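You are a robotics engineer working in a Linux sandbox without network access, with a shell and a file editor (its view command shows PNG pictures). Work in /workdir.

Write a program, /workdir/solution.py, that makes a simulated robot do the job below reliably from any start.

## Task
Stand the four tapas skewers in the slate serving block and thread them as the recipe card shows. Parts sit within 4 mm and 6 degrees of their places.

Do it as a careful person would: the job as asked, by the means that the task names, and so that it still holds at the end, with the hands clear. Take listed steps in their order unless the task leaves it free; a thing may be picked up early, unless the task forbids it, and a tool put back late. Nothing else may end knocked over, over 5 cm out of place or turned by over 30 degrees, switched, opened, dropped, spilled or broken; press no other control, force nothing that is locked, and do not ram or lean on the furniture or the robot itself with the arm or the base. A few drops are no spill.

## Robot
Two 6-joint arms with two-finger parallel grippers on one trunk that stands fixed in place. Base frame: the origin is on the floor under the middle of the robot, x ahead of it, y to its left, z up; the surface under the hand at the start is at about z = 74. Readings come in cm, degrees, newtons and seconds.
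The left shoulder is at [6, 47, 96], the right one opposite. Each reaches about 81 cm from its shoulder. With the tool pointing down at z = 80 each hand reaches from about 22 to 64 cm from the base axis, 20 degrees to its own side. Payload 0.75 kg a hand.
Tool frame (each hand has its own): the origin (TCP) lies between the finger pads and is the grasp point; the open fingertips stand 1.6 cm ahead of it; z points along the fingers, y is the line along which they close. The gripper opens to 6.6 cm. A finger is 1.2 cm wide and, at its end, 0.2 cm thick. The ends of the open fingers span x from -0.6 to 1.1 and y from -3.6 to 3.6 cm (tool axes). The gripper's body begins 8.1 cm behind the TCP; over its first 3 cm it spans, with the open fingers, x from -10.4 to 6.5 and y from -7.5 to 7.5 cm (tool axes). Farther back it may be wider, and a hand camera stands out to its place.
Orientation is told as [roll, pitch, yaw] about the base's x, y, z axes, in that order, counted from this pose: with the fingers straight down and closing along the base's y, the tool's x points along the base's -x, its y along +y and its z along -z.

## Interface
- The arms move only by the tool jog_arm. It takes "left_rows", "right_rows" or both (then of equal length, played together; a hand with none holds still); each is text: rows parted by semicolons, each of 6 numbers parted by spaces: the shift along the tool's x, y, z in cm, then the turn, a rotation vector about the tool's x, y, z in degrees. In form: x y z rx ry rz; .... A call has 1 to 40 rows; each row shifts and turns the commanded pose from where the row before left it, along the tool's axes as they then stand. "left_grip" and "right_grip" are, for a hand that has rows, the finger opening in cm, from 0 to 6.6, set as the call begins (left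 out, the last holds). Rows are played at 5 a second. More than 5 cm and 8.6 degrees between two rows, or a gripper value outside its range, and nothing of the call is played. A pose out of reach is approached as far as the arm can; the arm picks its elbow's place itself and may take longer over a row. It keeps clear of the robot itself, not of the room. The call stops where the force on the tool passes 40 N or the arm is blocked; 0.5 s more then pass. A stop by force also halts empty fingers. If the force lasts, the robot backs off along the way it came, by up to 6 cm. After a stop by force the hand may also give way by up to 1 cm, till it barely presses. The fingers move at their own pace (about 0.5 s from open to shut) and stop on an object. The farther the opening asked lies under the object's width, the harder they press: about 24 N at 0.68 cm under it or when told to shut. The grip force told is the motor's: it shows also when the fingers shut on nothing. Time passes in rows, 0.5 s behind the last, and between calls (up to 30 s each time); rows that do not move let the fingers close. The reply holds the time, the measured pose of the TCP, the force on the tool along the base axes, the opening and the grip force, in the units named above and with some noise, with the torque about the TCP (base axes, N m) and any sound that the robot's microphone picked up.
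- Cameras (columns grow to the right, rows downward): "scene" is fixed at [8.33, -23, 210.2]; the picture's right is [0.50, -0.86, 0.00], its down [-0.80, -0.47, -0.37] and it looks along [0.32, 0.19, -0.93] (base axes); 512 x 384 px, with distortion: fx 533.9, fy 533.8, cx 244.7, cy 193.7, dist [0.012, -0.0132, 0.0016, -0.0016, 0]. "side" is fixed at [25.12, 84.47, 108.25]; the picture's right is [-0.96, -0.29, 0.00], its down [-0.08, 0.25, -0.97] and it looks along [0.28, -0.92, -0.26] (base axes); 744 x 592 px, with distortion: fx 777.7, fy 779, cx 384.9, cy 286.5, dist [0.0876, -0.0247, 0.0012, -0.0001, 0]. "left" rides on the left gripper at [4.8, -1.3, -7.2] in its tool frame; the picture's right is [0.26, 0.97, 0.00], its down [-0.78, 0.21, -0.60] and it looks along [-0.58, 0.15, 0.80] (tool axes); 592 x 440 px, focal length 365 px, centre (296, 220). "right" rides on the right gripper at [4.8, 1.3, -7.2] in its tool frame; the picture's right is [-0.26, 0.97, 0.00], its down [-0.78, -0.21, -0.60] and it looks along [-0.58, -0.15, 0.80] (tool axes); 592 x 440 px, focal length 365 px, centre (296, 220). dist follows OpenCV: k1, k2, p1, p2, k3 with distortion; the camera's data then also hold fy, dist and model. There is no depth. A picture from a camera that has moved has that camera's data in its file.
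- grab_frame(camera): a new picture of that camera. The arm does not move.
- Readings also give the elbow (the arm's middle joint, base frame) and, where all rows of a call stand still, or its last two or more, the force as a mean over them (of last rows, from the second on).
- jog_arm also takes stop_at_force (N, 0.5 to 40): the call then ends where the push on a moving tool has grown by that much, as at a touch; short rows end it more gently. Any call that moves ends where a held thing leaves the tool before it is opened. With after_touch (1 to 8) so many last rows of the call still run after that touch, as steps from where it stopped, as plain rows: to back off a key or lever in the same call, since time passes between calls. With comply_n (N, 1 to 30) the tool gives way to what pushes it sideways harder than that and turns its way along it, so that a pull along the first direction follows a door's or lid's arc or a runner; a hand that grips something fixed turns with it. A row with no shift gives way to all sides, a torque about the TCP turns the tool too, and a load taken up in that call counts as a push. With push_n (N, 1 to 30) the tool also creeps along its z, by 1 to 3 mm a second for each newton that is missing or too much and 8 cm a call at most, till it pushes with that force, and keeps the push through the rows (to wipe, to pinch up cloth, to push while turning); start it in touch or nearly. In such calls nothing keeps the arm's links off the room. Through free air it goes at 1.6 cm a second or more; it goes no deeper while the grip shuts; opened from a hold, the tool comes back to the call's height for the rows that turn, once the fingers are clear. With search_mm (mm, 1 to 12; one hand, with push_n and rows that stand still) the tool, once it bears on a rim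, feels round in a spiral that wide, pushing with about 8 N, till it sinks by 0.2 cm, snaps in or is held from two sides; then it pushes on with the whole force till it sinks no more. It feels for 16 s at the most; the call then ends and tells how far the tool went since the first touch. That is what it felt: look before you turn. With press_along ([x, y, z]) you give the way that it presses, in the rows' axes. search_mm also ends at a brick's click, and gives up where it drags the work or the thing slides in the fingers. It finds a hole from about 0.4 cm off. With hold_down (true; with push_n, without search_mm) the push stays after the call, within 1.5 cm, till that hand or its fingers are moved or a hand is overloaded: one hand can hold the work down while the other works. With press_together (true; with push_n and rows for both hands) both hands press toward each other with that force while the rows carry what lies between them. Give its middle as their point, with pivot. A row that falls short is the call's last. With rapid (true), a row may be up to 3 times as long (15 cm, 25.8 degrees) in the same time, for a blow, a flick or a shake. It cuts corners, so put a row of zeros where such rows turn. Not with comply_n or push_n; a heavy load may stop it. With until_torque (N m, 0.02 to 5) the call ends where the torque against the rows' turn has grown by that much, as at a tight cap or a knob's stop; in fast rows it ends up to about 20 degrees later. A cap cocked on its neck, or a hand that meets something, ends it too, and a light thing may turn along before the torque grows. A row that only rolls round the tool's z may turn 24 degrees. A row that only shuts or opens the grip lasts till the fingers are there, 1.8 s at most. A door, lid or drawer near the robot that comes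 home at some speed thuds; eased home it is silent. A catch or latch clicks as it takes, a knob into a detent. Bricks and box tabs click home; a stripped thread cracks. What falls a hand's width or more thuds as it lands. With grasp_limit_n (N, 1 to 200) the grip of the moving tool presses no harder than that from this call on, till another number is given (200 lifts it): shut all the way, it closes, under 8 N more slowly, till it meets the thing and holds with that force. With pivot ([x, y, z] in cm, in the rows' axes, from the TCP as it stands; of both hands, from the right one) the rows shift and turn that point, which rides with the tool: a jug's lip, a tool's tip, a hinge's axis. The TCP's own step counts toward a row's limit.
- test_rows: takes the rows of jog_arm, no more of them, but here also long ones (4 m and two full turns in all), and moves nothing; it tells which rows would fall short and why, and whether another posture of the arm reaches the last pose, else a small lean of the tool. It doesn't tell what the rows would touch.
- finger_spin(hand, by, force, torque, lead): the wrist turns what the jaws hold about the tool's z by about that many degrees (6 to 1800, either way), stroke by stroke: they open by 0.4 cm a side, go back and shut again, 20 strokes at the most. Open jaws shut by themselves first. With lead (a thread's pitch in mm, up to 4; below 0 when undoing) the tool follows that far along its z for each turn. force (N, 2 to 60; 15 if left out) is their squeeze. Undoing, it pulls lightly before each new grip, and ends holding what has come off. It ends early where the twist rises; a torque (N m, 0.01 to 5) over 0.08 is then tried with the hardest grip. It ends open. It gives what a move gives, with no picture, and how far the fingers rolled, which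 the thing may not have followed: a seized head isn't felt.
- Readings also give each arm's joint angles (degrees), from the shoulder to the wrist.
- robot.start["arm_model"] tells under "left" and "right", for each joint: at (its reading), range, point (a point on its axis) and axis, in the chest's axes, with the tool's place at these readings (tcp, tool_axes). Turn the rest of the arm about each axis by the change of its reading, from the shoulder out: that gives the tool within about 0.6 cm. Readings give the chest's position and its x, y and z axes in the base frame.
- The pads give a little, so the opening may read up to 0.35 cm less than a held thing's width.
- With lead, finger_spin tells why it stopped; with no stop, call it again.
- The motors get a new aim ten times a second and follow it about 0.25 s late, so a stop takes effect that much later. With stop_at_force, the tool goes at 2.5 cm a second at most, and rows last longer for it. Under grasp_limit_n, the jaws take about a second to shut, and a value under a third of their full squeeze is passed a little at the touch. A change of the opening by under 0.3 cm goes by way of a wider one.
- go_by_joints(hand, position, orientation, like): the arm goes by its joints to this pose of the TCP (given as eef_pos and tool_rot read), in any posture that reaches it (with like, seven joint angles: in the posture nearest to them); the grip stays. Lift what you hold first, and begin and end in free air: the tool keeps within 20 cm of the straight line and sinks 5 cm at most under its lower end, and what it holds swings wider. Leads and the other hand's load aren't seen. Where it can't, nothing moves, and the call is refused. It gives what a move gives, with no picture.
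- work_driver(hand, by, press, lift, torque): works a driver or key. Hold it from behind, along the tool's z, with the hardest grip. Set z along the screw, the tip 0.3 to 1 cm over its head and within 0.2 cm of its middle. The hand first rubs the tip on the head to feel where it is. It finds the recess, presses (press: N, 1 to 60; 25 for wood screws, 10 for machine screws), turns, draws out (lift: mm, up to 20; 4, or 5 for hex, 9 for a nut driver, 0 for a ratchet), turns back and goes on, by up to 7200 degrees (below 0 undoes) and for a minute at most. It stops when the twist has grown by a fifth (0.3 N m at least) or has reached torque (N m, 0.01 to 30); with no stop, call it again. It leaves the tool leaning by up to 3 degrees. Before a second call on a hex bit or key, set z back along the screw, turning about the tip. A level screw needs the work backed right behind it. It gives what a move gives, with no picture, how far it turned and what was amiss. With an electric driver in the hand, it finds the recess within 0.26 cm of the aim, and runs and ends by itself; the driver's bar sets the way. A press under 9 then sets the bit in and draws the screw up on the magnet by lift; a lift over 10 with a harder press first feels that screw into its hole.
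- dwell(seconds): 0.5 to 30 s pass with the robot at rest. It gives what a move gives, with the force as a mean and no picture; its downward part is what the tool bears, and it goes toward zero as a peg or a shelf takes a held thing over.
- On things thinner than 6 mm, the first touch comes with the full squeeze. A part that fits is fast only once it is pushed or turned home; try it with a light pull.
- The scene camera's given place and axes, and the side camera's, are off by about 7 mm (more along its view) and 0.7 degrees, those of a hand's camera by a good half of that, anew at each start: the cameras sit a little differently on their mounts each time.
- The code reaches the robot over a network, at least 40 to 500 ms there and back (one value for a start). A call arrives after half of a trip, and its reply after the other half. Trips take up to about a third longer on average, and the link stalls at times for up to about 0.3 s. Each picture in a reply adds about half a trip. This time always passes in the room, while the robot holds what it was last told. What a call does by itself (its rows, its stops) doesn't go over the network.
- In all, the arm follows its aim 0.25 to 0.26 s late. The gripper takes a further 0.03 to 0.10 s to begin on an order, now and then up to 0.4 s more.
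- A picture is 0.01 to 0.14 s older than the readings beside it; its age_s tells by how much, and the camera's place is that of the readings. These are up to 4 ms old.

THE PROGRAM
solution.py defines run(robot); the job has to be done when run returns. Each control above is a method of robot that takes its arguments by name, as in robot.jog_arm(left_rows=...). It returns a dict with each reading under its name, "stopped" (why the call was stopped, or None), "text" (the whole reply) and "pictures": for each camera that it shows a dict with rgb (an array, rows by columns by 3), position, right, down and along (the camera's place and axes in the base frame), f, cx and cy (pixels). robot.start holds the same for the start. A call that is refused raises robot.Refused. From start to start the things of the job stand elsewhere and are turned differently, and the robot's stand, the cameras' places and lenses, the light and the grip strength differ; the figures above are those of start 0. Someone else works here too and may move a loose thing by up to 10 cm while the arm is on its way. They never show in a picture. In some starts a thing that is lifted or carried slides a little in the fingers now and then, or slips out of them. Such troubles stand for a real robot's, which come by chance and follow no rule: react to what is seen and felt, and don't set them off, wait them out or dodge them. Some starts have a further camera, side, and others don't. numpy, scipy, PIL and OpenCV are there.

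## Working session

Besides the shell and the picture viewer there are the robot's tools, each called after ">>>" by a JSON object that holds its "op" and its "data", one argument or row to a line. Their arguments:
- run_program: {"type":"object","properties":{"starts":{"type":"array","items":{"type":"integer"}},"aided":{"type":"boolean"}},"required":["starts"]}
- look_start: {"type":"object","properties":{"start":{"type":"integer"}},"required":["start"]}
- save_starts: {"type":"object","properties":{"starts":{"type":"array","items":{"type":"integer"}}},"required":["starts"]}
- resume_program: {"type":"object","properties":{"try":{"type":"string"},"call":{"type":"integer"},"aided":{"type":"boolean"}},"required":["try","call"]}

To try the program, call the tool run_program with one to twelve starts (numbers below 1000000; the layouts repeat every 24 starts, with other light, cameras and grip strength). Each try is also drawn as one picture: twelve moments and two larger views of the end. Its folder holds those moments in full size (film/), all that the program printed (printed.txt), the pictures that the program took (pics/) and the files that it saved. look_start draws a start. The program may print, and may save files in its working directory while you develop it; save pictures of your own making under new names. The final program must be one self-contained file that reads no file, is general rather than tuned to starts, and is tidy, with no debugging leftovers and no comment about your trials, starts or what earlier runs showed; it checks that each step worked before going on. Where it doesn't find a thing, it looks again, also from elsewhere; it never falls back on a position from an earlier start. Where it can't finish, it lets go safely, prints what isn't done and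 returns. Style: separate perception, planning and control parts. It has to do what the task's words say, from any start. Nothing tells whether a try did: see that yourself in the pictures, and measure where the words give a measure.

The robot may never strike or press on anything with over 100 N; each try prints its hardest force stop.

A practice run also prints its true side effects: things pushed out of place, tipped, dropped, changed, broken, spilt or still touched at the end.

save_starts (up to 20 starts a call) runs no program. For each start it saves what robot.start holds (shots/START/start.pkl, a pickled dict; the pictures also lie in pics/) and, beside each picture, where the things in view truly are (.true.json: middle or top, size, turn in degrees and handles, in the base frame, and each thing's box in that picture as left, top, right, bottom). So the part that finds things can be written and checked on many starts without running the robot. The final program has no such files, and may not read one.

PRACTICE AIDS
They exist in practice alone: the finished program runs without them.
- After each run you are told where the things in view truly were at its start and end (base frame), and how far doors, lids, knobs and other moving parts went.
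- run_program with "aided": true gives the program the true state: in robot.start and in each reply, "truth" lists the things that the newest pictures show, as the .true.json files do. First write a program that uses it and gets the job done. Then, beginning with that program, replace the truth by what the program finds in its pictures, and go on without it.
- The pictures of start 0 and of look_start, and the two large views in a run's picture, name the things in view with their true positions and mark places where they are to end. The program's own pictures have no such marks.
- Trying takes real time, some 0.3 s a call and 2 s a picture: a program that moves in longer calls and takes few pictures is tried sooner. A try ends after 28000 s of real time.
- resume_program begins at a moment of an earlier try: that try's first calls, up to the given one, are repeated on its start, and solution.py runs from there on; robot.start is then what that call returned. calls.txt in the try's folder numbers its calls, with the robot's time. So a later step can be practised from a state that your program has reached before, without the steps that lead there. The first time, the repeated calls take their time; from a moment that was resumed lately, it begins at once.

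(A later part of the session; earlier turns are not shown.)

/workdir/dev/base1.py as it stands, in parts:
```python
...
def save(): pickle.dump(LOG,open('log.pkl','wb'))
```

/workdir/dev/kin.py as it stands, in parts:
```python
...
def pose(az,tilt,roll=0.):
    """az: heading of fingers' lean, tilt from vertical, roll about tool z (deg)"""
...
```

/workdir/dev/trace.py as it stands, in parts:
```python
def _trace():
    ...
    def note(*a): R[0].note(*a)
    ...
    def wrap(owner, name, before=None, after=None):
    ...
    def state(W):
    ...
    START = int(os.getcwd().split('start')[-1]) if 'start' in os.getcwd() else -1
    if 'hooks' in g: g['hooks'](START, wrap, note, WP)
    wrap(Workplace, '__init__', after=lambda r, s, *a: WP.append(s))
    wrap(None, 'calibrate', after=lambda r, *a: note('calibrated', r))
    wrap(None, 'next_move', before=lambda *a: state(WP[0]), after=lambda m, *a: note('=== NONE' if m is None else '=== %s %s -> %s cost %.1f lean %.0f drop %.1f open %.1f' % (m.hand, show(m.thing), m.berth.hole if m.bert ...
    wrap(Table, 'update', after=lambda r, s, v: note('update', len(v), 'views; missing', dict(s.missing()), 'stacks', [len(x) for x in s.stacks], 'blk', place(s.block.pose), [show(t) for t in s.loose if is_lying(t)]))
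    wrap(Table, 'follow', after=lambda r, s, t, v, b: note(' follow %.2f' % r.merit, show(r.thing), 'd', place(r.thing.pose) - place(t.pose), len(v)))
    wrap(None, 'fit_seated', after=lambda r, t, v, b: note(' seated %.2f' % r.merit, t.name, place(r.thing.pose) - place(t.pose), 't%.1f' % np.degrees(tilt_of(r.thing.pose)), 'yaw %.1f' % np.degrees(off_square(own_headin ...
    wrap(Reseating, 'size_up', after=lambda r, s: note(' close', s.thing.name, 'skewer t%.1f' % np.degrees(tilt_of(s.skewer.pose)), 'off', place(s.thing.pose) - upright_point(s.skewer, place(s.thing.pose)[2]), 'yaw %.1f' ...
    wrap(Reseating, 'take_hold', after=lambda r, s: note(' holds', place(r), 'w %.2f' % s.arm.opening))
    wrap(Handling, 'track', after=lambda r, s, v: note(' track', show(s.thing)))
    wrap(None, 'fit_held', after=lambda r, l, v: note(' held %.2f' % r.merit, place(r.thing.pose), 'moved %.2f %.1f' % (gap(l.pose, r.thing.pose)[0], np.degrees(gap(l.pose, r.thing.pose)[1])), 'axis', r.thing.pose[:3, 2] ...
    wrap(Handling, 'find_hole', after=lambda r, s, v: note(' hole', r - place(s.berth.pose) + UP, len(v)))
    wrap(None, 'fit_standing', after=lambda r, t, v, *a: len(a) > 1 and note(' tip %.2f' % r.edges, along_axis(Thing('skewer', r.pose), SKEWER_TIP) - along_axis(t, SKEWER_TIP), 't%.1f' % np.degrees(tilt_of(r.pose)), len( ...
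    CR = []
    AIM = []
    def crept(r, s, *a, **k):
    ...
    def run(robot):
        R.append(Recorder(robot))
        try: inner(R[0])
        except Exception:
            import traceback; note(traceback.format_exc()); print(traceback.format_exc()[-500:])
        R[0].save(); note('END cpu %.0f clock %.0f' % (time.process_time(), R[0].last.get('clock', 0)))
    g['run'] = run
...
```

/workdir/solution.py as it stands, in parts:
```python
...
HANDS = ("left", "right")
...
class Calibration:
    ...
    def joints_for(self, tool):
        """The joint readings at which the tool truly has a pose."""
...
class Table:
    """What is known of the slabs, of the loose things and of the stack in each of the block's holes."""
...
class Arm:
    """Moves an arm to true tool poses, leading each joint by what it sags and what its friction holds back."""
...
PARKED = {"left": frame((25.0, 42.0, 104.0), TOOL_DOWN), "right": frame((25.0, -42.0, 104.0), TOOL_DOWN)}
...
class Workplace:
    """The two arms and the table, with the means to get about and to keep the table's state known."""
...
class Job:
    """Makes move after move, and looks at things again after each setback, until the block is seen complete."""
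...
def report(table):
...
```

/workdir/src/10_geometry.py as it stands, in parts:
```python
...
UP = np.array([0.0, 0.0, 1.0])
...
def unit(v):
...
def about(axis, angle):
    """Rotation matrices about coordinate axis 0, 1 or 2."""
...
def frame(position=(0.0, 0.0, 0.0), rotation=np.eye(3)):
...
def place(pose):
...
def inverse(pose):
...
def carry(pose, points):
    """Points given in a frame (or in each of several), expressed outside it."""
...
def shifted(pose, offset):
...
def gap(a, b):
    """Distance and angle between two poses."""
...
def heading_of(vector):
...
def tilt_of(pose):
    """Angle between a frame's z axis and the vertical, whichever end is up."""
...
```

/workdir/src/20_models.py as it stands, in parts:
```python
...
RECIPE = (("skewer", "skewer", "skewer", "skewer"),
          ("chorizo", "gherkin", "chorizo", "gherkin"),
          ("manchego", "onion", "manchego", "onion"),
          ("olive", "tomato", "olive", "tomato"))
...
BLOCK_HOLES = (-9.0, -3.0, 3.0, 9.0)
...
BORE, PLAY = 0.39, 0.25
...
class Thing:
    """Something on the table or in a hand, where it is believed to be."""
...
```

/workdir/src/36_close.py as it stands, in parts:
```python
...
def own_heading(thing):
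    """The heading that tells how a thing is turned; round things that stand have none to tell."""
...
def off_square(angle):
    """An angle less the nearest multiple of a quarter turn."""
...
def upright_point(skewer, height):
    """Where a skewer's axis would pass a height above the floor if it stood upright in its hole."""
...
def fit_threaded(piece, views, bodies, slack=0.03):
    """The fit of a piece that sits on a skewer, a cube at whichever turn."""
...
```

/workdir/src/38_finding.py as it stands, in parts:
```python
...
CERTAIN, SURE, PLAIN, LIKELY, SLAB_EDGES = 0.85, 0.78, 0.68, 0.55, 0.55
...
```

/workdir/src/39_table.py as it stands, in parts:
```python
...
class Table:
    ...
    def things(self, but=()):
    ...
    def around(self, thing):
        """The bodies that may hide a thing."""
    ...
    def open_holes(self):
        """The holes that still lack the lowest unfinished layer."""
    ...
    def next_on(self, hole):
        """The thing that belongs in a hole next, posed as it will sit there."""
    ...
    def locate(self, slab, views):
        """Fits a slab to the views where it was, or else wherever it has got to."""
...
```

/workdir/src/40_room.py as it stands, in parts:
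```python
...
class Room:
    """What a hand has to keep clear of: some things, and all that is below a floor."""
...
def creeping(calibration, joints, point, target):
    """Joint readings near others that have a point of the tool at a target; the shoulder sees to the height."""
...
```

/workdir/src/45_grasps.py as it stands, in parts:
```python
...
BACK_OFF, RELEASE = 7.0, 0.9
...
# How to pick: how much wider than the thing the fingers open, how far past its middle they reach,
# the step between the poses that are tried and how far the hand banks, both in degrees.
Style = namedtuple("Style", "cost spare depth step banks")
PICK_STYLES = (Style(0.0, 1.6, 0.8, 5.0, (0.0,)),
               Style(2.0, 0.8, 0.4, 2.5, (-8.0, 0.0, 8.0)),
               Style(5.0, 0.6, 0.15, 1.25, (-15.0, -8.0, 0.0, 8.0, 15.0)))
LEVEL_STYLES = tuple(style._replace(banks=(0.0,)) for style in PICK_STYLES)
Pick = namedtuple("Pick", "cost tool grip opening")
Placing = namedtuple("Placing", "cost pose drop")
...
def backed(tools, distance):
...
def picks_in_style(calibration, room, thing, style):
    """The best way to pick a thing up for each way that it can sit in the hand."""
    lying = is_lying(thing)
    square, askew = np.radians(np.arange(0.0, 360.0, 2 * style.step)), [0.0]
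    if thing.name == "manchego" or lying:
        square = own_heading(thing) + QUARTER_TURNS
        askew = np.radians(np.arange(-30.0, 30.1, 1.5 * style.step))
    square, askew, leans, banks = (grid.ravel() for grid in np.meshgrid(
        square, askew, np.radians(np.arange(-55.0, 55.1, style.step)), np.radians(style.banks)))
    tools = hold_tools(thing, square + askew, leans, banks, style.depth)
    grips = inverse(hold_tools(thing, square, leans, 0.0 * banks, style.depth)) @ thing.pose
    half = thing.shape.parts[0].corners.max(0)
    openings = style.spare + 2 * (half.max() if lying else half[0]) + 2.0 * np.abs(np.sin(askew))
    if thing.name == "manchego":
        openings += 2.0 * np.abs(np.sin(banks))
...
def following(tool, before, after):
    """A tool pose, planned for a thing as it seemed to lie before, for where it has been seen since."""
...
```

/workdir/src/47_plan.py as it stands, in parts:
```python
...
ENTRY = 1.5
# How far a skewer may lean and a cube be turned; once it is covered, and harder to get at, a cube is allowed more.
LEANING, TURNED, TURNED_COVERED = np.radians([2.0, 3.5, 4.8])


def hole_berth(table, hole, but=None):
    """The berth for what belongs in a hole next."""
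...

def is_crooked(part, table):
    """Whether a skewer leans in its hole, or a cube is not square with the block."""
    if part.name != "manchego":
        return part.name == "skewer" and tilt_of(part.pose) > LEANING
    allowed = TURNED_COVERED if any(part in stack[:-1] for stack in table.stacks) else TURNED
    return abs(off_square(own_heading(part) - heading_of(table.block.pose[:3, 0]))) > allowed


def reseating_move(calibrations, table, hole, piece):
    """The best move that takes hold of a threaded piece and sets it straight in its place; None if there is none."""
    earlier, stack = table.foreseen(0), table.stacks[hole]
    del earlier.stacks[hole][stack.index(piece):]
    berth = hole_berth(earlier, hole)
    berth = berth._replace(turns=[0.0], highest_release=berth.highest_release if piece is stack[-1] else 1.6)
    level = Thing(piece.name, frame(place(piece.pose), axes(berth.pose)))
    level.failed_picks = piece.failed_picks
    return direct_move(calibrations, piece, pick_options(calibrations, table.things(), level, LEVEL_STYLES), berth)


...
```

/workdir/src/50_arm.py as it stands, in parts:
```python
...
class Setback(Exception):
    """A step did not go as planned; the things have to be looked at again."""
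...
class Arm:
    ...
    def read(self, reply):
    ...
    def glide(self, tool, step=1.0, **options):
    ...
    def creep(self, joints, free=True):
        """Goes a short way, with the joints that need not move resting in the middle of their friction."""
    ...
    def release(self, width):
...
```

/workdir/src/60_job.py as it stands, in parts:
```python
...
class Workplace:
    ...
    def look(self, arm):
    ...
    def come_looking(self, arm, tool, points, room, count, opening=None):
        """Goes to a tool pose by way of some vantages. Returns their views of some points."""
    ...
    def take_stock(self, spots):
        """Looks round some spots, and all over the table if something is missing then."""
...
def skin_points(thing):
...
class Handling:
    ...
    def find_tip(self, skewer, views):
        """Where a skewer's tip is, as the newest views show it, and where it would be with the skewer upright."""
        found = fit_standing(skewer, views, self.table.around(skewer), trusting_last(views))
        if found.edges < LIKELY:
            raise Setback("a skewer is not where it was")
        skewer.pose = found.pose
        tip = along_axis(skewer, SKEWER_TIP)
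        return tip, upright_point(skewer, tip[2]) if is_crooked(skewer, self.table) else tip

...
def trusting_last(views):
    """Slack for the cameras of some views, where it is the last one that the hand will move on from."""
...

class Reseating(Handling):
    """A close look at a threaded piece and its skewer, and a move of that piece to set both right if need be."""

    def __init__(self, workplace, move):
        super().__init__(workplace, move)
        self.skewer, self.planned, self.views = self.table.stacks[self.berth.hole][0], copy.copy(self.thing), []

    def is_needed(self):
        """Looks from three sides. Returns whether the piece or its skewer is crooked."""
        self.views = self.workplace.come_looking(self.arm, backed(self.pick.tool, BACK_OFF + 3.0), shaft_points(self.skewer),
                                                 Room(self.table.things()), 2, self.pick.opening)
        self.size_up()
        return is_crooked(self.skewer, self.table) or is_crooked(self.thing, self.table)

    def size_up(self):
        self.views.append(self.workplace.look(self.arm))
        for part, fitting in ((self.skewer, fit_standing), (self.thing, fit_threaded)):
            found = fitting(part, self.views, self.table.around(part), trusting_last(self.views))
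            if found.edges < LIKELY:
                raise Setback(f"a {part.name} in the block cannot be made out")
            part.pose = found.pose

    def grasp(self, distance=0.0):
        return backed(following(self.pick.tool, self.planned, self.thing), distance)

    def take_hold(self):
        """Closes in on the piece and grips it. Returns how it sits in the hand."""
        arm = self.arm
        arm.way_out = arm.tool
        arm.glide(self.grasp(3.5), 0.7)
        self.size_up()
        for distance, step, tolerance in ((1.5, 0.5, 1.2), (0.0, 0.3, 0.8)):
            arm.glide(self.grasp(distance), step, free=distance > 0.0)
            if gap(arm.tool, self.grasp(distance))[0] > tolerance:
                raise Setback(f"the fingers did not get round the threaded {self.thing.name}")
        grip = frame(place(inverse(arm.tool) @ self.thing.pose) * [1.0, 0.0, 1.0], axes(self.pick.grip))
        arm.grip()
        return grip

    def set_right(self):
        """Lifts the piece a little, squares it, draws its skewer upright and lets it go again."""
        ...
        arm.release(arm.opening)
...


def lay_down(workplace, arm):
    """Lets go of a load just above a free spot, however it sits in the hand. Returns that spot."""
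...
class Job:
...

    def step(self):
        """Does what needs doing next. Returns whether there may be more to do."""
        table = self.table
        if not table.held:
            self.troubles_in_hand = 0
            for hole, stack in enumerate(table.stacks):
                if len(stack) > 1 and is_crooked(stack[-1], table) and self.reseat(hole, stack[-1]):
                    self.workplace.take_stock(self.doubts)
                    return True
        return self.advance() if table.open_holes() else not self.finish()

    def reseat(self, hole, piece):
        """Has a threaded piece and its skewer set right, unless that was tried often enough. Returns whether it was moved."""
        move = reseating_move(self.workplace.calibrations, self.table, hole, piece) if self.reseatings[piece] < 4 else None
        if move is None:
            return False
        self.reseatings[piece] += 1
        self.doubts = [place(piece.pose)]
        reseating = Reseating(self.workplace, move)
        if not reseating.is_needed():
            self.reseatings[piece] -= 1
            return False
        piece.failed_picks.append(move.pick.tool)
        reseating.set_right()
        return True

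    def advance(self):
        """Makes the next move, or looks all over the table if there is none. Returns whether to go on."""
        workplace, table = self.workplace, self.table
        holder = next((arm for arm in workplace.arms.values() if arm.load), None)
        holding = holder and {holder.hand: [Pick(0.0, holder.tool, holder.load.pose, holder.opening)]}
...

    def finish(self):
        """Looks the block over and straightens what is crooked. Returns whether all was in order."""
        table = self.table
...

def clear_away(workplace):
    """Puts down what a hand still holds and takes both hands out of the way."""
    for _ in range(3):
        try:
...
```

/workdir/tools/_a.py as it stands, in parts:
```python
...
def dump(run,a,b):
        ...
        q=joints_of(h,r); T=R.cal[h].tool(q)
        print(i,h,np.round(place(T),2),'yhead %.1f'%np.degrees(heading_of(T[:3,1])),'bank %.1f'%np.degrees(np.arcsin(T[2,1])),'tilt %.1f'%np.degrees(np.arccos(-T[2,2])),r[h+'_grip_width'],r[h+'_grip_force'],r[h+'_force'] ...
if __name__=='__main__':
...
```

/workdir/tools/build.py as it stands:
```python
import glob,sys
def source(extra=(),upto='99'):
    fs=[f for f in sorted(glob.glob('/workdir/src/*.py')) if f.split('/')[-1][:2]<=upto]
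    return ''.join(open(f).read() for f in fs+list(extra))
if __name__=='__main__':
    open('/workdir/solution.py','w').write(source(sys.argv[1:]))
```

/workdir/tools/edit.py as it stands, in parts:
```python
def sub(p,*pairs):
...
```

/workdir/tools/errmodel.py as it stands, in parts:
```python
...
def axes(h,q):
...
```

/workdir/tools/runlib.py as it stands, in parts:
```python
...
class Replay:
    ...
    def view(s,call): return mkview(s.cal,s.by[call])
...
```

```bash
cd /workdir && cp -r src keep/src_034 && cat tools/edit.py && cat > tools/_e.py <<'E'
from edit import *
sub('src/45_grasps.py',
('''# the step between the poses that are tried and how far the hand banks, both in degrees.
Style = namedtuple("Style", "cost spare depth step banks")
PICK_STYLES = (Style(0.0, 1.6, 0.8, 5.0, (0.0,)),
               Style(2.0, 0.8, 0.4, 2.5, (-8.0, 0.0, 8.0)),
               Style(5.0, 0.6, 0.15, 1.25, (-15.0, -8.0, 0.0, 8.0, 15.0)))
LEVEL_STYLES = tuple(style._replace(banks=(0.0,)) for style in PICK_STYLES)
''','''# and in degrees the step between the poses that are tried, how far the pads may be askew and how the hand may bank.
Style = namedtuple("Style", "cost spare depth step askew banks")
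PICK_STYLES = (Style(0.0, 1.6, 0.8, 5.0, 30.0, (0.0,)),
               Style(2.0, 0.8, 0.4, 2.5, 30.0, (-8.0, 0.0, 8.0)),
               Style(5.0, 0.6, 0.15, 1.25, 30.0, (-15.0, -8.0, 0.0, 8.0, 15.0)))
SQUARE_STYLES = tuple(style._replace(askew=0.0, banks=(0.0,)) for style in PICK_STYLES)
'''),
('np.arange(-30.0, 30.1, 1.5 * style.step)','np.arange(-style.askew, style.askew + 0.1, 1.5 * style.step)'))
sub('src/47_plan.py',
('''# How far a skewer may lean and a cube be turned; once it is covered, and harder to get at, a cube is allowed more.
LEANING, TURNED, TURNED_COVERED = np.radians([2.0, 3.5, 4.8])
''','''# How far a skewer may lean and a cube be turned; once it is covered, and harder to get at, a cube is allowed more.
LEANING, TURNED, TURNED_COVERED = np.radians([2.0, 3.5, 4.5])
# How far a threaded piece may be from the axis of its hole.
ASTRAY = 0.27
'''),
('''def is_crooked(part, table):
    """Whether a skewer leans in its hole, or a cube is not square with the block."""
    if part.name != "manchego":
        return part.name == "skewer" and tilt_of(part.pose) > LEANING
''','''def way_home(piece, table):
    """The level shift that would bring a threaded piece over the middle of its hole."""
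    holes = carry(table.block.pose, np.outer(BLOCK_HOLES, [1.0, 0.0, 0.0]))
    return min((holes - place(piece.pose)) * [1.0, 1.0, 0.0], key=np.linalg.norm)


def is_crooked(part, table):
    """Whether a top piece is off its place, as it is on a leaning skewer, or a cube is not square with the block."""
    if part.name != "manchego":
        return part.name in RECIPE[-1] and np.linalg.norm(way_home(part, table)) > ASTRAY
'''),
('LEVEL_STYLES','SQUARE_STYLES'))
s=open('../src/60_job.py').read()
a=s.index('class Reseating(Handling):'); b=s.index('def lay_down(')
s=s[:a]+'''class Reseating(Handling):
    """A move of a threaded piece that squares it and brings it over its hole, and so sets its skewer upright.

    How far it has to go is taken from the survey before, since the hand's close views seldom show the block.
    """

    def __init__(self, workplace, move):
        super().__init__(workplace, move)
        self.home = way_home(self.thing, self.table)
        self.planned = Thing(self.thing.name, self.pick.tool @ self.pick.grip)

    def grasp(self, distance):
        return backed(following(self.pick.tool, self.planned, self.thing), distance)

    def size_up(self, views):
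        views.append(self.workplace.look(self.arm))
        found = fit_threaded(self.thing, views, self.table.around(self.thing), trusting_last(views))
        if found.edges < LIKELY:
            raise Setback(f"the threaded {self.thing.name} cannot be made out")
        self.thing.pose = found.pose

    def take_hold(self):
        """Closes in on the piece by sight and grips it. Returns how it sits in the hand."""
        arm = self.arm
        views = self.workplace.come_looking(arm, backed(self.pick.tool, BACK_OFF + 3.0), skin_points(self.thing),
                                            Room(self.table.things()), 2, self.pick.opening)
        self.size_up(views)
        arm.way_out = arm.tool
        arm.glide(self.grasp(3.5), 0.7)
        self.size_up(views)
        for distance, step, tolerance in ((1.5, 0.5, 1.2), (0.0, 0.3, 0.8)):
            arm.glide(self.grasp(distance), step, free=distance > 0.0)
            if gap(arm.tool, self.grasp(distance))[0] > tolerance:
                raise Setback(f"the fingers did not get round the threaded {self.thing.name}")
        arm.grip()
        return frame(place(inverse(arm.tool) @ self.thing.pose) * [1.0, 0.0, 1.0], axes(self.pick.grip))

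    def set_right(self):
        """Lifts the piece a little, squares it, takes it as far past its place as its bore has play, and back."""
        arm, grip = self.arm, self.take_hold()
        spot = place(self.thing.pose) + self.home + (self.way.drop + 0.25) * UP
        beyond = PLAY * unit(self.home) * (np.linalg.norm(self.home) > ASTRAY)
        tool = frame(spot, axes(self.way.pose)) @ inverse(grip)
        arm.way_out = shifted(tool, (self.berth.entry - self.way.drop) * UP)
        arm.glide(tool, 0.4, free=False)
        for target in (spot + beyond, spot, spot):
            if np.linalg.norm((arm.locate(place(grip)) - target)[:2]) > 0.15:
                arm.creep(creeping(arm.calibration, arm.joints, place(grip), target))
        arm.release(arm.opening)
        arm.glide(arm.way_out, 0.6)


'''+s[b:]
a=s.index('    def step(self):'); b=s.index('    def advance(self):')
s=s[:a]+'''    def step(self):
        """Does what needs doing next. Returns whether there may be more to do."""
        table = self.table
        if not table.held:
            self.troubles_in_hand = 0
            if (self.crooked_pieces() or not table.open_holes()) and self.inspect():
                return True
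        return bool(table.open_holes()) and self.advance()

    def crooked_pieces(self):
        """The threaded pieces, with their holes, that seem to need setting right and were not tried too often."""
        return [(hole, piece) for hole, stack in enumerate(self.table.stacks) for piece in stack[1:]
                if is_crooked(piece, self.table) and self.reseatings[piece] < 5]

    def inspect(self):
        """Looks the block over and has a crooked piece set right. Returns whether one was moved."""
        workplace, table = self.workplace, self.table
        workplace.take_stock([place(stack[-1].pose) for stack in table.stacks if stack])
        for hole, piece in self.crooked_pieces():
            self.reseatings[piece] += 1
            move = reseating_move(workplace.calibrations, table, hole, piece)
            if move:
                self.doubts = [place(piece.pose)]
                piece.failed_picks.append(move.pick.tool)
                Reseating(workplace, move).set_right()
                workplace.take_stock(self.doubts)
                return True
        return False

'''+s[b:]
a=s.index('\n    def finish(self):'); b=s.index('\n\ndef clear_away(')
s=s[:a]+s[b:]
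s=s.replace('upright_point(skewer, tip[2]) if is_crooked(skewer, self.table) else tip','upright_point(skewer, tip[2]) if tilt_of(skewer.pose) > LEANING else tip')
open('../src/60_job.py','w').write(s)
E
cd tools && python3 _e.py && cd .. && grep -n "upright_point\|is_crooked\|shaft_points\|copy\.copy" src/*.py && cat tools/t_reseat.py
```

```text
def sub(p,*pairs):
    p='/workdir/'+p; s=open(p).read()
    for a,b in pairs:
        assert s.count(a)==1,(p,s.count(a),a)
        s=s.replace(a,b)
    open(p,'w').write(s)
def cut(p,first,last,new):
    """replace from the text first up to (not including) the text last"""
    p='/workdir/'+p; s=open(p).read(); i=s.index(first); j=s.index(last,i+1) if last else len(s)
    open(p,'w').write(s[:i]+new+s[j:])
src/36_close.py:60:def upright_point(skewer, height):
src/39_table.py:46:        later = copy.copy(self)
src/47_plan.py:75:def is_crooked(part, table):
src/60_job.py:163:def shaft_points(skewer):
src/60_job.py:177:        hover, planned = backed(pick.tool, BACK_OFF), copy.copy(thing)
src/60_job.py:267:                views = self.bring_over(shaft_points(stack[0]), 2)
src/60_job.py:298:        return tip, upright_point(skewer, tip[2]) if tilt_of(skewer.pose) > LEANING else tip
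src/60_job.py:472:                if is_crooked(piece, self.table) and self.reseatings[piece] < 5]
src/60_job.py:539:                  + [f"the {part.name} is crooked" for part in stack if is_crooked(part, table)])
from t_plan import *
def fmt(m): return '-' if m is None else '%s%.0f'%(m.hand[0],m.cost)+('d%.1f'%m.way.drop if m.way.drop else '')+('r%.0f'%np.degrees(gap(m.pick.tool,m.way.pose@inverse(m.pick.grip))[1]) if gap(m.pick.tool,m.way.pose@inverse(m.pick.grip))[1]>.01 else '')
for s in range(24)[int(sys.argv[1])::2]:
    cal,t=layout(s); out=f'{s}: top'; t0=time.time()
    T=t.foreseen(4)
    for h in range(4): out+=' '+fmt(reseating_move(cal,T,h,T.stacks[h][-1]))
    for n in (3,4):
        out+=' | cube%d'%n
        for h in (0,2):
            for a in (-7,7):
                T=t.foreseen(n); c=T.stacks[h][2]; c.pose=c.pose@frame(rotation=about(2,np.radians(a)))
                out+=' '+fmt(reseating_move(cal,T,h,c))
    print(out,'t%.0f'%(time.time()-t0),flush=True)
```

```bash
cd /workdir && cat > tools/_e.py <<'E'
from edit import *
sub('src/47_plan.py',
('''    return abs(off_square(own_heading(part) - heading_of(table.block.pose[:3, 0]))) > allowed
''','''    return abs(turn_on_block(part, table)) > allowed
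'''),
('''def is_crooked(part, table):
''','''def turn_on_block(piece, table):
    return off_square(own_heading(piece) - heading_of(table.block.pose[:3, 0]))


def is_crooked(part, table):
'''),
('''    level = Thing(piece.name, frame(place(piece.pose), axes(berth.pose)))
''','''    askew = about(2, turn_on_block(piece, table) * (piece.name == "manchego"))
    level = Thing(piece.name, frame(place(piece.pose), askew @ axes(berth.pose)))
'''))
sub('src/60_job.py',
('''                workplace.take_stock(self.doubts)
                return True
''','''                return True
'''),
('f"the {part.name} is crooked"','f"the {part.name} seems crooked"'))
sub('dev/trace.py',
("""wrap(Reseating, 'size_up', after=lambda r, s: note(' close', s.thing.name, 'skewer t%.1f' % np.degrees(tilt_of(s.skewer.pose)), 'off', place(s.thing.pose) - upright_point(s.skewer, place(s.thing.pose)[2]), ""","""wrap(Job, 'crooked_pieces', after=lambda r, s: (r or not s.table.open_holes()) and note(' tops', *['%s %.2f' % (k[-1].name, np.linalg.norm(way_home(k[-1], s.table))) for k in s.table.stacks if len(k) > 1], 'cubes', *['%.1f' % np.degrees(turn_on_block(p, s.table)) for k in s.table.stacks for p in k if p.name == 'manchego']))
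    wrap(Reseating, 'size_up', after=lambda r, s, v: note(' close', s.thing.name, 'home', s.home, 'moved', place(s.thing.pose) - place(s.planned.pose), """),
("""R[0].save(); note""","""WP and WP[0].table and state(WP[0]); R[0].save(); note"""))
E
cd tools && python3 _e.py && cd .. && cat > dev/hooks.py <<'E'


COVERED, ONTOP, LEAN = {120005, 120000}, {120002, 120015}, {120001, 120008, 120039, 120026, 120010, 120012}
def hooks(start, wrap, note, WP):
    g = globals()
    if start in COVERED | ONTOP:
        inner, reseat, on = g['hole_berth'], g['reseating_move'], [True]
        def askew_berth(table, hole, but=None):
            b = inner(table, hole, but)
            if on[0] and table.next_on(hole).name == 'manchego':
                b = b._replace(pose=b.pose @ frame(rotation=about(2, np.radians(8.0 if hole else -8.0))))
            return b
        def plain_move(*a):
            on[0] = False
            try: return reseat(*a)
            finally: on[0] = True
        g['hole_berth'], g['reseating_move'] = askew_berth, plain_move
        print('TEST: cubes are put on 8 degrees askew')
    if start in COVERED:
        g['TURNED'] = 1.0
    if start in LEAN:
        done = []
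        def spoil(job):
            if done or job.table.open_holes(): return
            done.append(1); print('TEST: the skewers are pushed over by some degrees')
            job.workplace.take_stock([place(k[-1].pose) for k in job.table.stacks])
            for hole, way in ((0, (0, 1, 0)), (1, (-0.7, 0, 0)), (2, (1.2, 0, 0)), (3, (0.6, -0.8, 0))):
                m = g['reseating_move'](job.workplace.calibrations, job.table, hole, job.table.stacks[hole][-1])
                if m: r = Reseating(job.workplace, m); r.home = r.home + 0.65 * np.array(way); r.set_right()
            note('SPOILT')
        wrap(Job, 'inspect', before=spoil)
E
grep -E "manchego.*yaw|===.*olive" runs/034_start96008/notes.txt | cut -c1-140
python3 tools/build.py && (./py tools/t_reseat.py 0 > /tmp/r0 & ./py tools/t_reseat.py 1 > /tmp/r1; wait; sort -n /tmp/r0 /tmp/r1)
```

```text
392  seated 0.94 manchego [-0.04 -0.08 -0.01] t0.6 yaw -4.3 1 
399  close manchego skewer t0.1 off [-0.01  0.08  0.  ] yaw -4.1
401  close manchego skewer t0.2 off [-0.02  0.09  0.  ] yaw -4.0
420  seated 0.88 manchego [ 0.06 -0.04  0.03] t0.4 yaw -3.2 3 
458  seated 0.95 manchego [ 0.08 -0.16 -0.02] t0.8 yaw -2.6 1 
521 === left olive [51.25 28.69 75.2 ] t0 h0 -> 2 cost 7.2 lean 45 drop 0.0 open 3.6
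540  seated 0.94 manchego [ 0.02 -0.13  0.13] t0.6 yaw -4.7 2 
558 === left olive [62.19 15.45 75.21] t1 h0 -> 0 cost 2.6 lean 25 drop 0.0 open 3.6
576  seated 0.94 manchego [0.02 0.05 0.04] t0.4 yaw -2.1 3 
0: top l1 l2 r5 r4 | cube3 l3r7 l3r7 r8r7 r8r7 | cube4 l3r7 l3r7 r8r7 r8r7 t1
1: top r11 r3 r1 r1 | cube3 - - r3r7 r3r7 | cube4 - - r3r7 r3r7 t1
2: top l1 l1 l3 l10d2.3 | cube3 l2r7 l2r7 l5r7 l6r7 | cube4 l2r7 l2r7 l5r7 l6r7 t1
3: top l1 l1 l1 r1 | cube3 l2r7 l2r7 l2r7 l2r7 | cube4 l2r7 l2r7 l2r7 l2r7 t2
4: top l1 l1 l3 r1 | cube3 l2r7 l2r7 l5r7 l6r7 | cube4 l2r7 l2r7 l5r7 l6r7 t1
5: top l1 l1 r3 r1 | cube3 l2r7 l2r7 l6r7 r5r7 | cube4 l2r7 l2r7 l6r7 r5r7 t1
6: top r1 r1 r1 r2 | cube3 l2r7 r2r7 r2r7 r2r7 | cube4 l2r7 r2r7 r2r7 r2r7 t2
7: top l1 r1 r1 r1 | cube3 l2r7 l2r7 r2r7 r2r7 | cube4 l2r7 l2r7 r2r7 r2r7 t1
8: top r1 r1 r1 r1 | cube3 r2r7 r2r7 r2r7 r2r7 | cube4 r2r7 r2r7 r2r7 r2r7 t1
9: top l1 l1 l1 l2 | cube3 l2r7 l2r7 l3r7 l3r7 | cube4 l2r7 l2r7 l3r7 l3r7 t1
10: top l2 r1 r1 r1 | cube3 l3r7 l2r7 r2r7 r2r7 | cube4 l3r7 l2r7 r2r7 r2r7 t1
11: top l2 r1 r1 r1 | cube3 r4r7 r4r7 r2r7 r2r7 | cube4 r4r7 r4r7 r2r7 r2r7 t1
12: top l3 l2 r2 r1 | cube3 l4r7 l4r7 r3r7 r3r7 | cube4 l4r7 l4r7 r3r7 r3r7 t1
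13: top l2 l1 r2 r1 | cube3 l3r7 l2r7 r3r7 r3r7 | cube4 l3r7 l2r7 r3r7 r3r7 t1
14: top r1 r1 r1 r1 | cube3 r2r7 r2r7 r2r7 r2r7 | cube4 r2r7 r2r7 r2r7 r2r7 t2
15: top l1 l1 l4 l14 | cube3 l2r7 l2r7 l6r7 l6r7 | cube4 l2r7 l2r7 l6r7 l6r7 t1
16: top r1 r1 r1 r1 | cube3 r3r7 r2r7 r2r7 r2r7 | cube4 r3r7 r2r7 r2r7 r2r7 t1
17: top l1 l1 l1 r1 | cube3 l2r7 r2r7 l2r7 r2r7 | cube4 l2r7 r2r7 l2r7 r2r7 t2
18: top r1 r1 r1 r1 | cube3 r2r7 r2r7 r2r7 r2r7 | cube4 r2r7 r2r7 r2r7 r2r7 t2
19: top l1 l1 r3 r1 | cube3 l2r7 l2r7 l5r7 r6r7 | cube4 l2r7 l2r7 l5r7 r6r7 t1
20: top l3 l1 r1 r1 | cube3 l6r7 l5r7 l3r7 l3r7 | cube4 l6r7 l5r7 l3r7 l3r7 t1
21: top l1 l1 l1 r1 | cube3 l2r7 r2r7 l2r7 r2r7 | cube4 l2r7 r2r7 l2r7 r2r7 t2
22: top l1 l1 l1 l1 | cube3 l2r7 l2r7 l2r7 l2r7 | cube4 l2r7 l2r7 l2r7 l2r7 t2
23: top l1 l1 l2 r1 | cube3 l2r7 l2r7 l4r7 l4r7 | cube4 l2r7 l2r7 l4r7 l4r7 t1
```

```bash
cd /workdir && ls -t tools | head -20; python3 -m pyflakes solution.py 2>&1 | head; cat > tools/_b.py <<'E'
from runlib import *
# dry run of a reseat with an ideal arm on recorded pictures
R=Replay('034_start96015'); t=R.table(630)
class Rob:
    class Refused(Exception): pass
W=Workplace.__new__(Workplace); W.table=t; W.calibrations=R.cal; W.random=np.random.default_rng(0); W.arms={}
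for h in HANDS:
    a=Arm.__new__(Arm); a.hand=h; a.calibration=R.cal[h]; a.joints=R.cal[h].joints_for(PARKED[h]); a.opening=4.0; a.load=a.way_out=None; a.parked=True
    def follow(path,a=a,**k): a.joints=path[-1]; T=a.tool; print('  to',place(T),'yhead %.1f'%np.degrees(heading_of(T[:3,1])))
    a.follow=follow; a.wait=lambda *x,**k: print('  wait',k); W.arms[h]=a
pics=iter(R.pics(631,639)); W.look=lambda arm: R.view(next(pics)); W.take_stock=lambda s: print('stock',len(s))
J=Job(W); print(J.crooked_pieces()); print(J.step()); report(t)
t=W.table=J.table=R.table(987); print([(h,p.name,way_home(p,t)) for h,p in J.crooked_pieces()])
pics=iter([1008,1010,1012,1012]); print(J.step()); report(t)
E
./py tools/_b.py
```

```text
_e.py
_b.py
t_lean.py
end034.txt
t_plan.py
t_reseat.py
_a.py
_t.py
t_short.py
t_find.py
t_ident.py
t_cal2.py
t_top.py
t_moved.py
scenes.py
showcalls.py
slabtruth.pkl
slabtruth.py
sheet.py
measure.py
python3.13: No module named pyflakes
[(2, <lib.Thing object at 0x7f649264f700>)]
stock 4
  to [52.17  5.46 91.16] yhead 72.5
  to [60.3  12.23 91.7 ] yhead 51.8
  to [56.49  9.58 91.03] yhead 54.4
  to [59.5   7.38 85.74] yhead 54.8
  to [60.48  6.71 84.11] yhead 54.5
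  to [61.18  6.21 82.88] yhead 54.5
  wait {'grasp_limit_n': 20.0, 'left_grip': 0.0}
  to [61.25  6.26 83.13] yhead 45.9
  wait {'left_grip': 5.0}
  to [61.25  6.26 91.53] yhead 45.9
True
Hole 1: NOT DONE, it lacks the manchego, it lacks the olive.
Hole 2: NOT DONE, it lacks the tomato.
Hole 3: NOT DONE, it lacks the olive, the manchego seems crooked.
Hole 4: NOT DONE, it lacks the tomato.
[(2, 'manchego', array([-0.17, -0.05, -0.  ])), (3, 'tomato', array([ 0.28, -0.22, -0.  ]))]
stock 4
  to [60.21 16.31 91.49] yhead 45.5
  to [54.05  5.58 91.3 ] yhead 61.8
  to [56.97  9.88 90.96] yhead 50.6Traceback (most recent call last):
  File "/workdir/tools/_b.py", line 14, in <module>
    pics=iter([1008,1010,1012,1012]); print(J.step()); report(t)
                                            ~~~~~~^^
  File "/workdir/src/60_job.py", line 465, in step
    if (self.crooked_pieces() or not table.open_holes()) and self.inspect():
                                                             ~~~~~~~~~~~~^^
  File "/workdir/src/60_job.py", line 484, in inspect
    Reseating(workplace, move).set_right()
    ~~~~~~~~~~~~~~~~~~~~~~~~~~~~~~~~~~~~^^
  File "/workdir/src/60_job.py", line 396, in set_right
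    arm, grip = self.arm, self.take_hold()
                          ~~~~~~~~~~~~~~^^
  File "/workdir/src/60_job.py", line 383, in take_hold
    self.size_up(views)
    ~~~~~~~~~~~~^^^^^^^
  File "/workdir/src/60_job.py", line 375, in size_up
    raise Setback(f"the threaded {self.thing.name} cannot be made out")
lib.Setback: the threaded manchego cannot be made out
```

```bash
cd /workdir && python3 tools/build.py dev/record.py dev/hooks.py dev/trace.py && python3 -m py_compile solution.py && mkdir -p /tmp/x_start120001 /tmp/x_start120005 && for d in /tmp/x_start120001 /tmp/x_start120005; do (cd $d && python3 -c "
import runpy; g=runpy.run_path('/workdir/solution.py'); print('ok', 'run' in g)"); done; cat > tools/_b.py <<'E'
import os,sys,pickle,types
from runlib import Replay
import runlib
R=Replay('034_start96012'); t0=R.table(800)
os.chdir('/tmp/x_start120001')
m=types.ModuleType('sol'); sys.modules['sol']=m; exec(compile(open('/workdir/solution.py').read(),'solution.py','exec'),m.__dict__)
np=m.np
# reach the trace's recorder list
cell=[c for c in m.run.__closure__ if c.cell_contents==[]]
class Rec:
    truth=None; calls=[0]; last={}
    def note(s,*a): print('NOTE',*a)
W=m.Workplace.__new__(m.Workplace)
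names=m.run.__code__.co_freevars
for n,c in zip(names,m.run.__closure__):
    if n=='R': c.cell_contents.append(Rec())
    if n=='WP': c.cell_contents.append(W)
t=m.Table([m.Thing(x.name,x.pose) for x in t0.slabs]); t.stacks=[[m.Thing(x.name,x.pose) for x in k] for k in t0.stacks]
W.table=t; W.calibrations=R.cal; W.random=np.random.default_rng(0); W.arms={}
for h in m.HANDS:
    a=m.Arm.__new__(m.Arm); a.hand=h; a.calibration=R.cal[h]; a.joints=R.cal[h].joints_for(m.PARKED[h]); a.opening=4.0; a.load=a.way_out=None; a.parked=True
    def follow(path,a=a,**k): a.joints=path[-1]
    a.follow=follow; a.wait=lambda *x,**k: None; W.arms[h]=a
P=R.pics(801,826); print(P)
pics=iter(sum([P[i:i+3]+P[i+2:i+3] for i in range(0,12,3)],[])+P); W.look=lambda arm: R.view(next(pics)); W.take_stock=lambda s: print('stock',len(s))
J=m.Job(W)
try: print(J.step())
except m.Setback as e: print('setback',e)
E
./py tools/_b.py
```

```text
ok True
TEST: cubes are put on 8 degrees askew
ok True
[802, 804, 806, 808, 810, 812, 815, 817, 819, 821, 823, 825]
NOTE  tops olive 0.15 tomato 0.16 olive 0.08 tomato 0.17 cubes -0.9 1.7
TEST: the skewers are pushed over by some degrees
stock 4
NOTE === reseat 0 olive [61.65  6.8  83.92] t1 h0 left cost 3.0 lean 35 drop 0.0 open 3.6
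NOTE  close olive home [-0.08  0.78  0.  ] moved [ 0.1  -0.06  0.01] 
NOTE  close olive home [-0.08  0.78  0.  ] moved [ 0.11 -0.06  0.  ] 
NOTE  holds [0.3  0.   1.09] w 4.00
NOTE  righted True
NOTE === reseat 1 tomato [57.42  2.41 84.24] t1 h0 left cost 2.3 lean 35 drop 0.0 open 4.4
NOTE  close tomato home [-0.41  0.15  0.  ] moved [ 0.2  -0.07 -0.06] 
NOTE  close tomato home [-0.41  0.15  0.  ] moved [ 0.22 -0.09 -0.09] 
NOTE  holds [ 0.3  -0.    0.86] w 4.00
NOTE  righted True
NOTE === reseat 2 olive [53.33 -1.74 83.94] t1 h0 right cost 2.6 lean 30 drop 0.0 open 3.6
NOTE  close olive home [ 0.81 -0.08  0.  ] moved [ 0.   -0.02  0.06] 
NOTE  close olive home [ 0.81 -0.08  0.  ] moved [-0.02 -0.05  0.1 ] 
NOTE  holds [ 0.3  -0.    1.08] w 4.00
NOTE  righted True
NOTE === reseat 3 tomato [49.27 -6.36 84.29] t1 h0 right cost 0.9 lean 15 drop 0.0 open 4.4
NOTE  close tomato home [ 0.38 -0.35  0.  ] moved [ 0.07  0.11 -0.12] 
NOTE  close tomato home [ 0.38 -0.35  0.  ] moved [ 0.08  0.12 -0.15] 
NOTE  holds [0.3  0.   0.86] w 4.00
NOTE  righted True
NOTE SPOILT
stock 4
NOTE  tops olive 0.27 tomato 0.29 olive 0.05 tomato 0.10 cubes -0.9 1.7
NOTE === reseat 0 olive [61.77  6.74 83.93] t1 h0 left cost 3.0 lean 40 drop 0.0 open 3.6
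NOTE  close olive home [-0.19  0.19 -0.  ] moved [-0.01  0.01  0.01] 
NOTE  close olive home [-0.19  0.19 -0.  ] moved [-0.04  0.07  0.03] 
NOTE  holds [0.3 0.  1.1] w 4.00
NOTE  righted True
True
```

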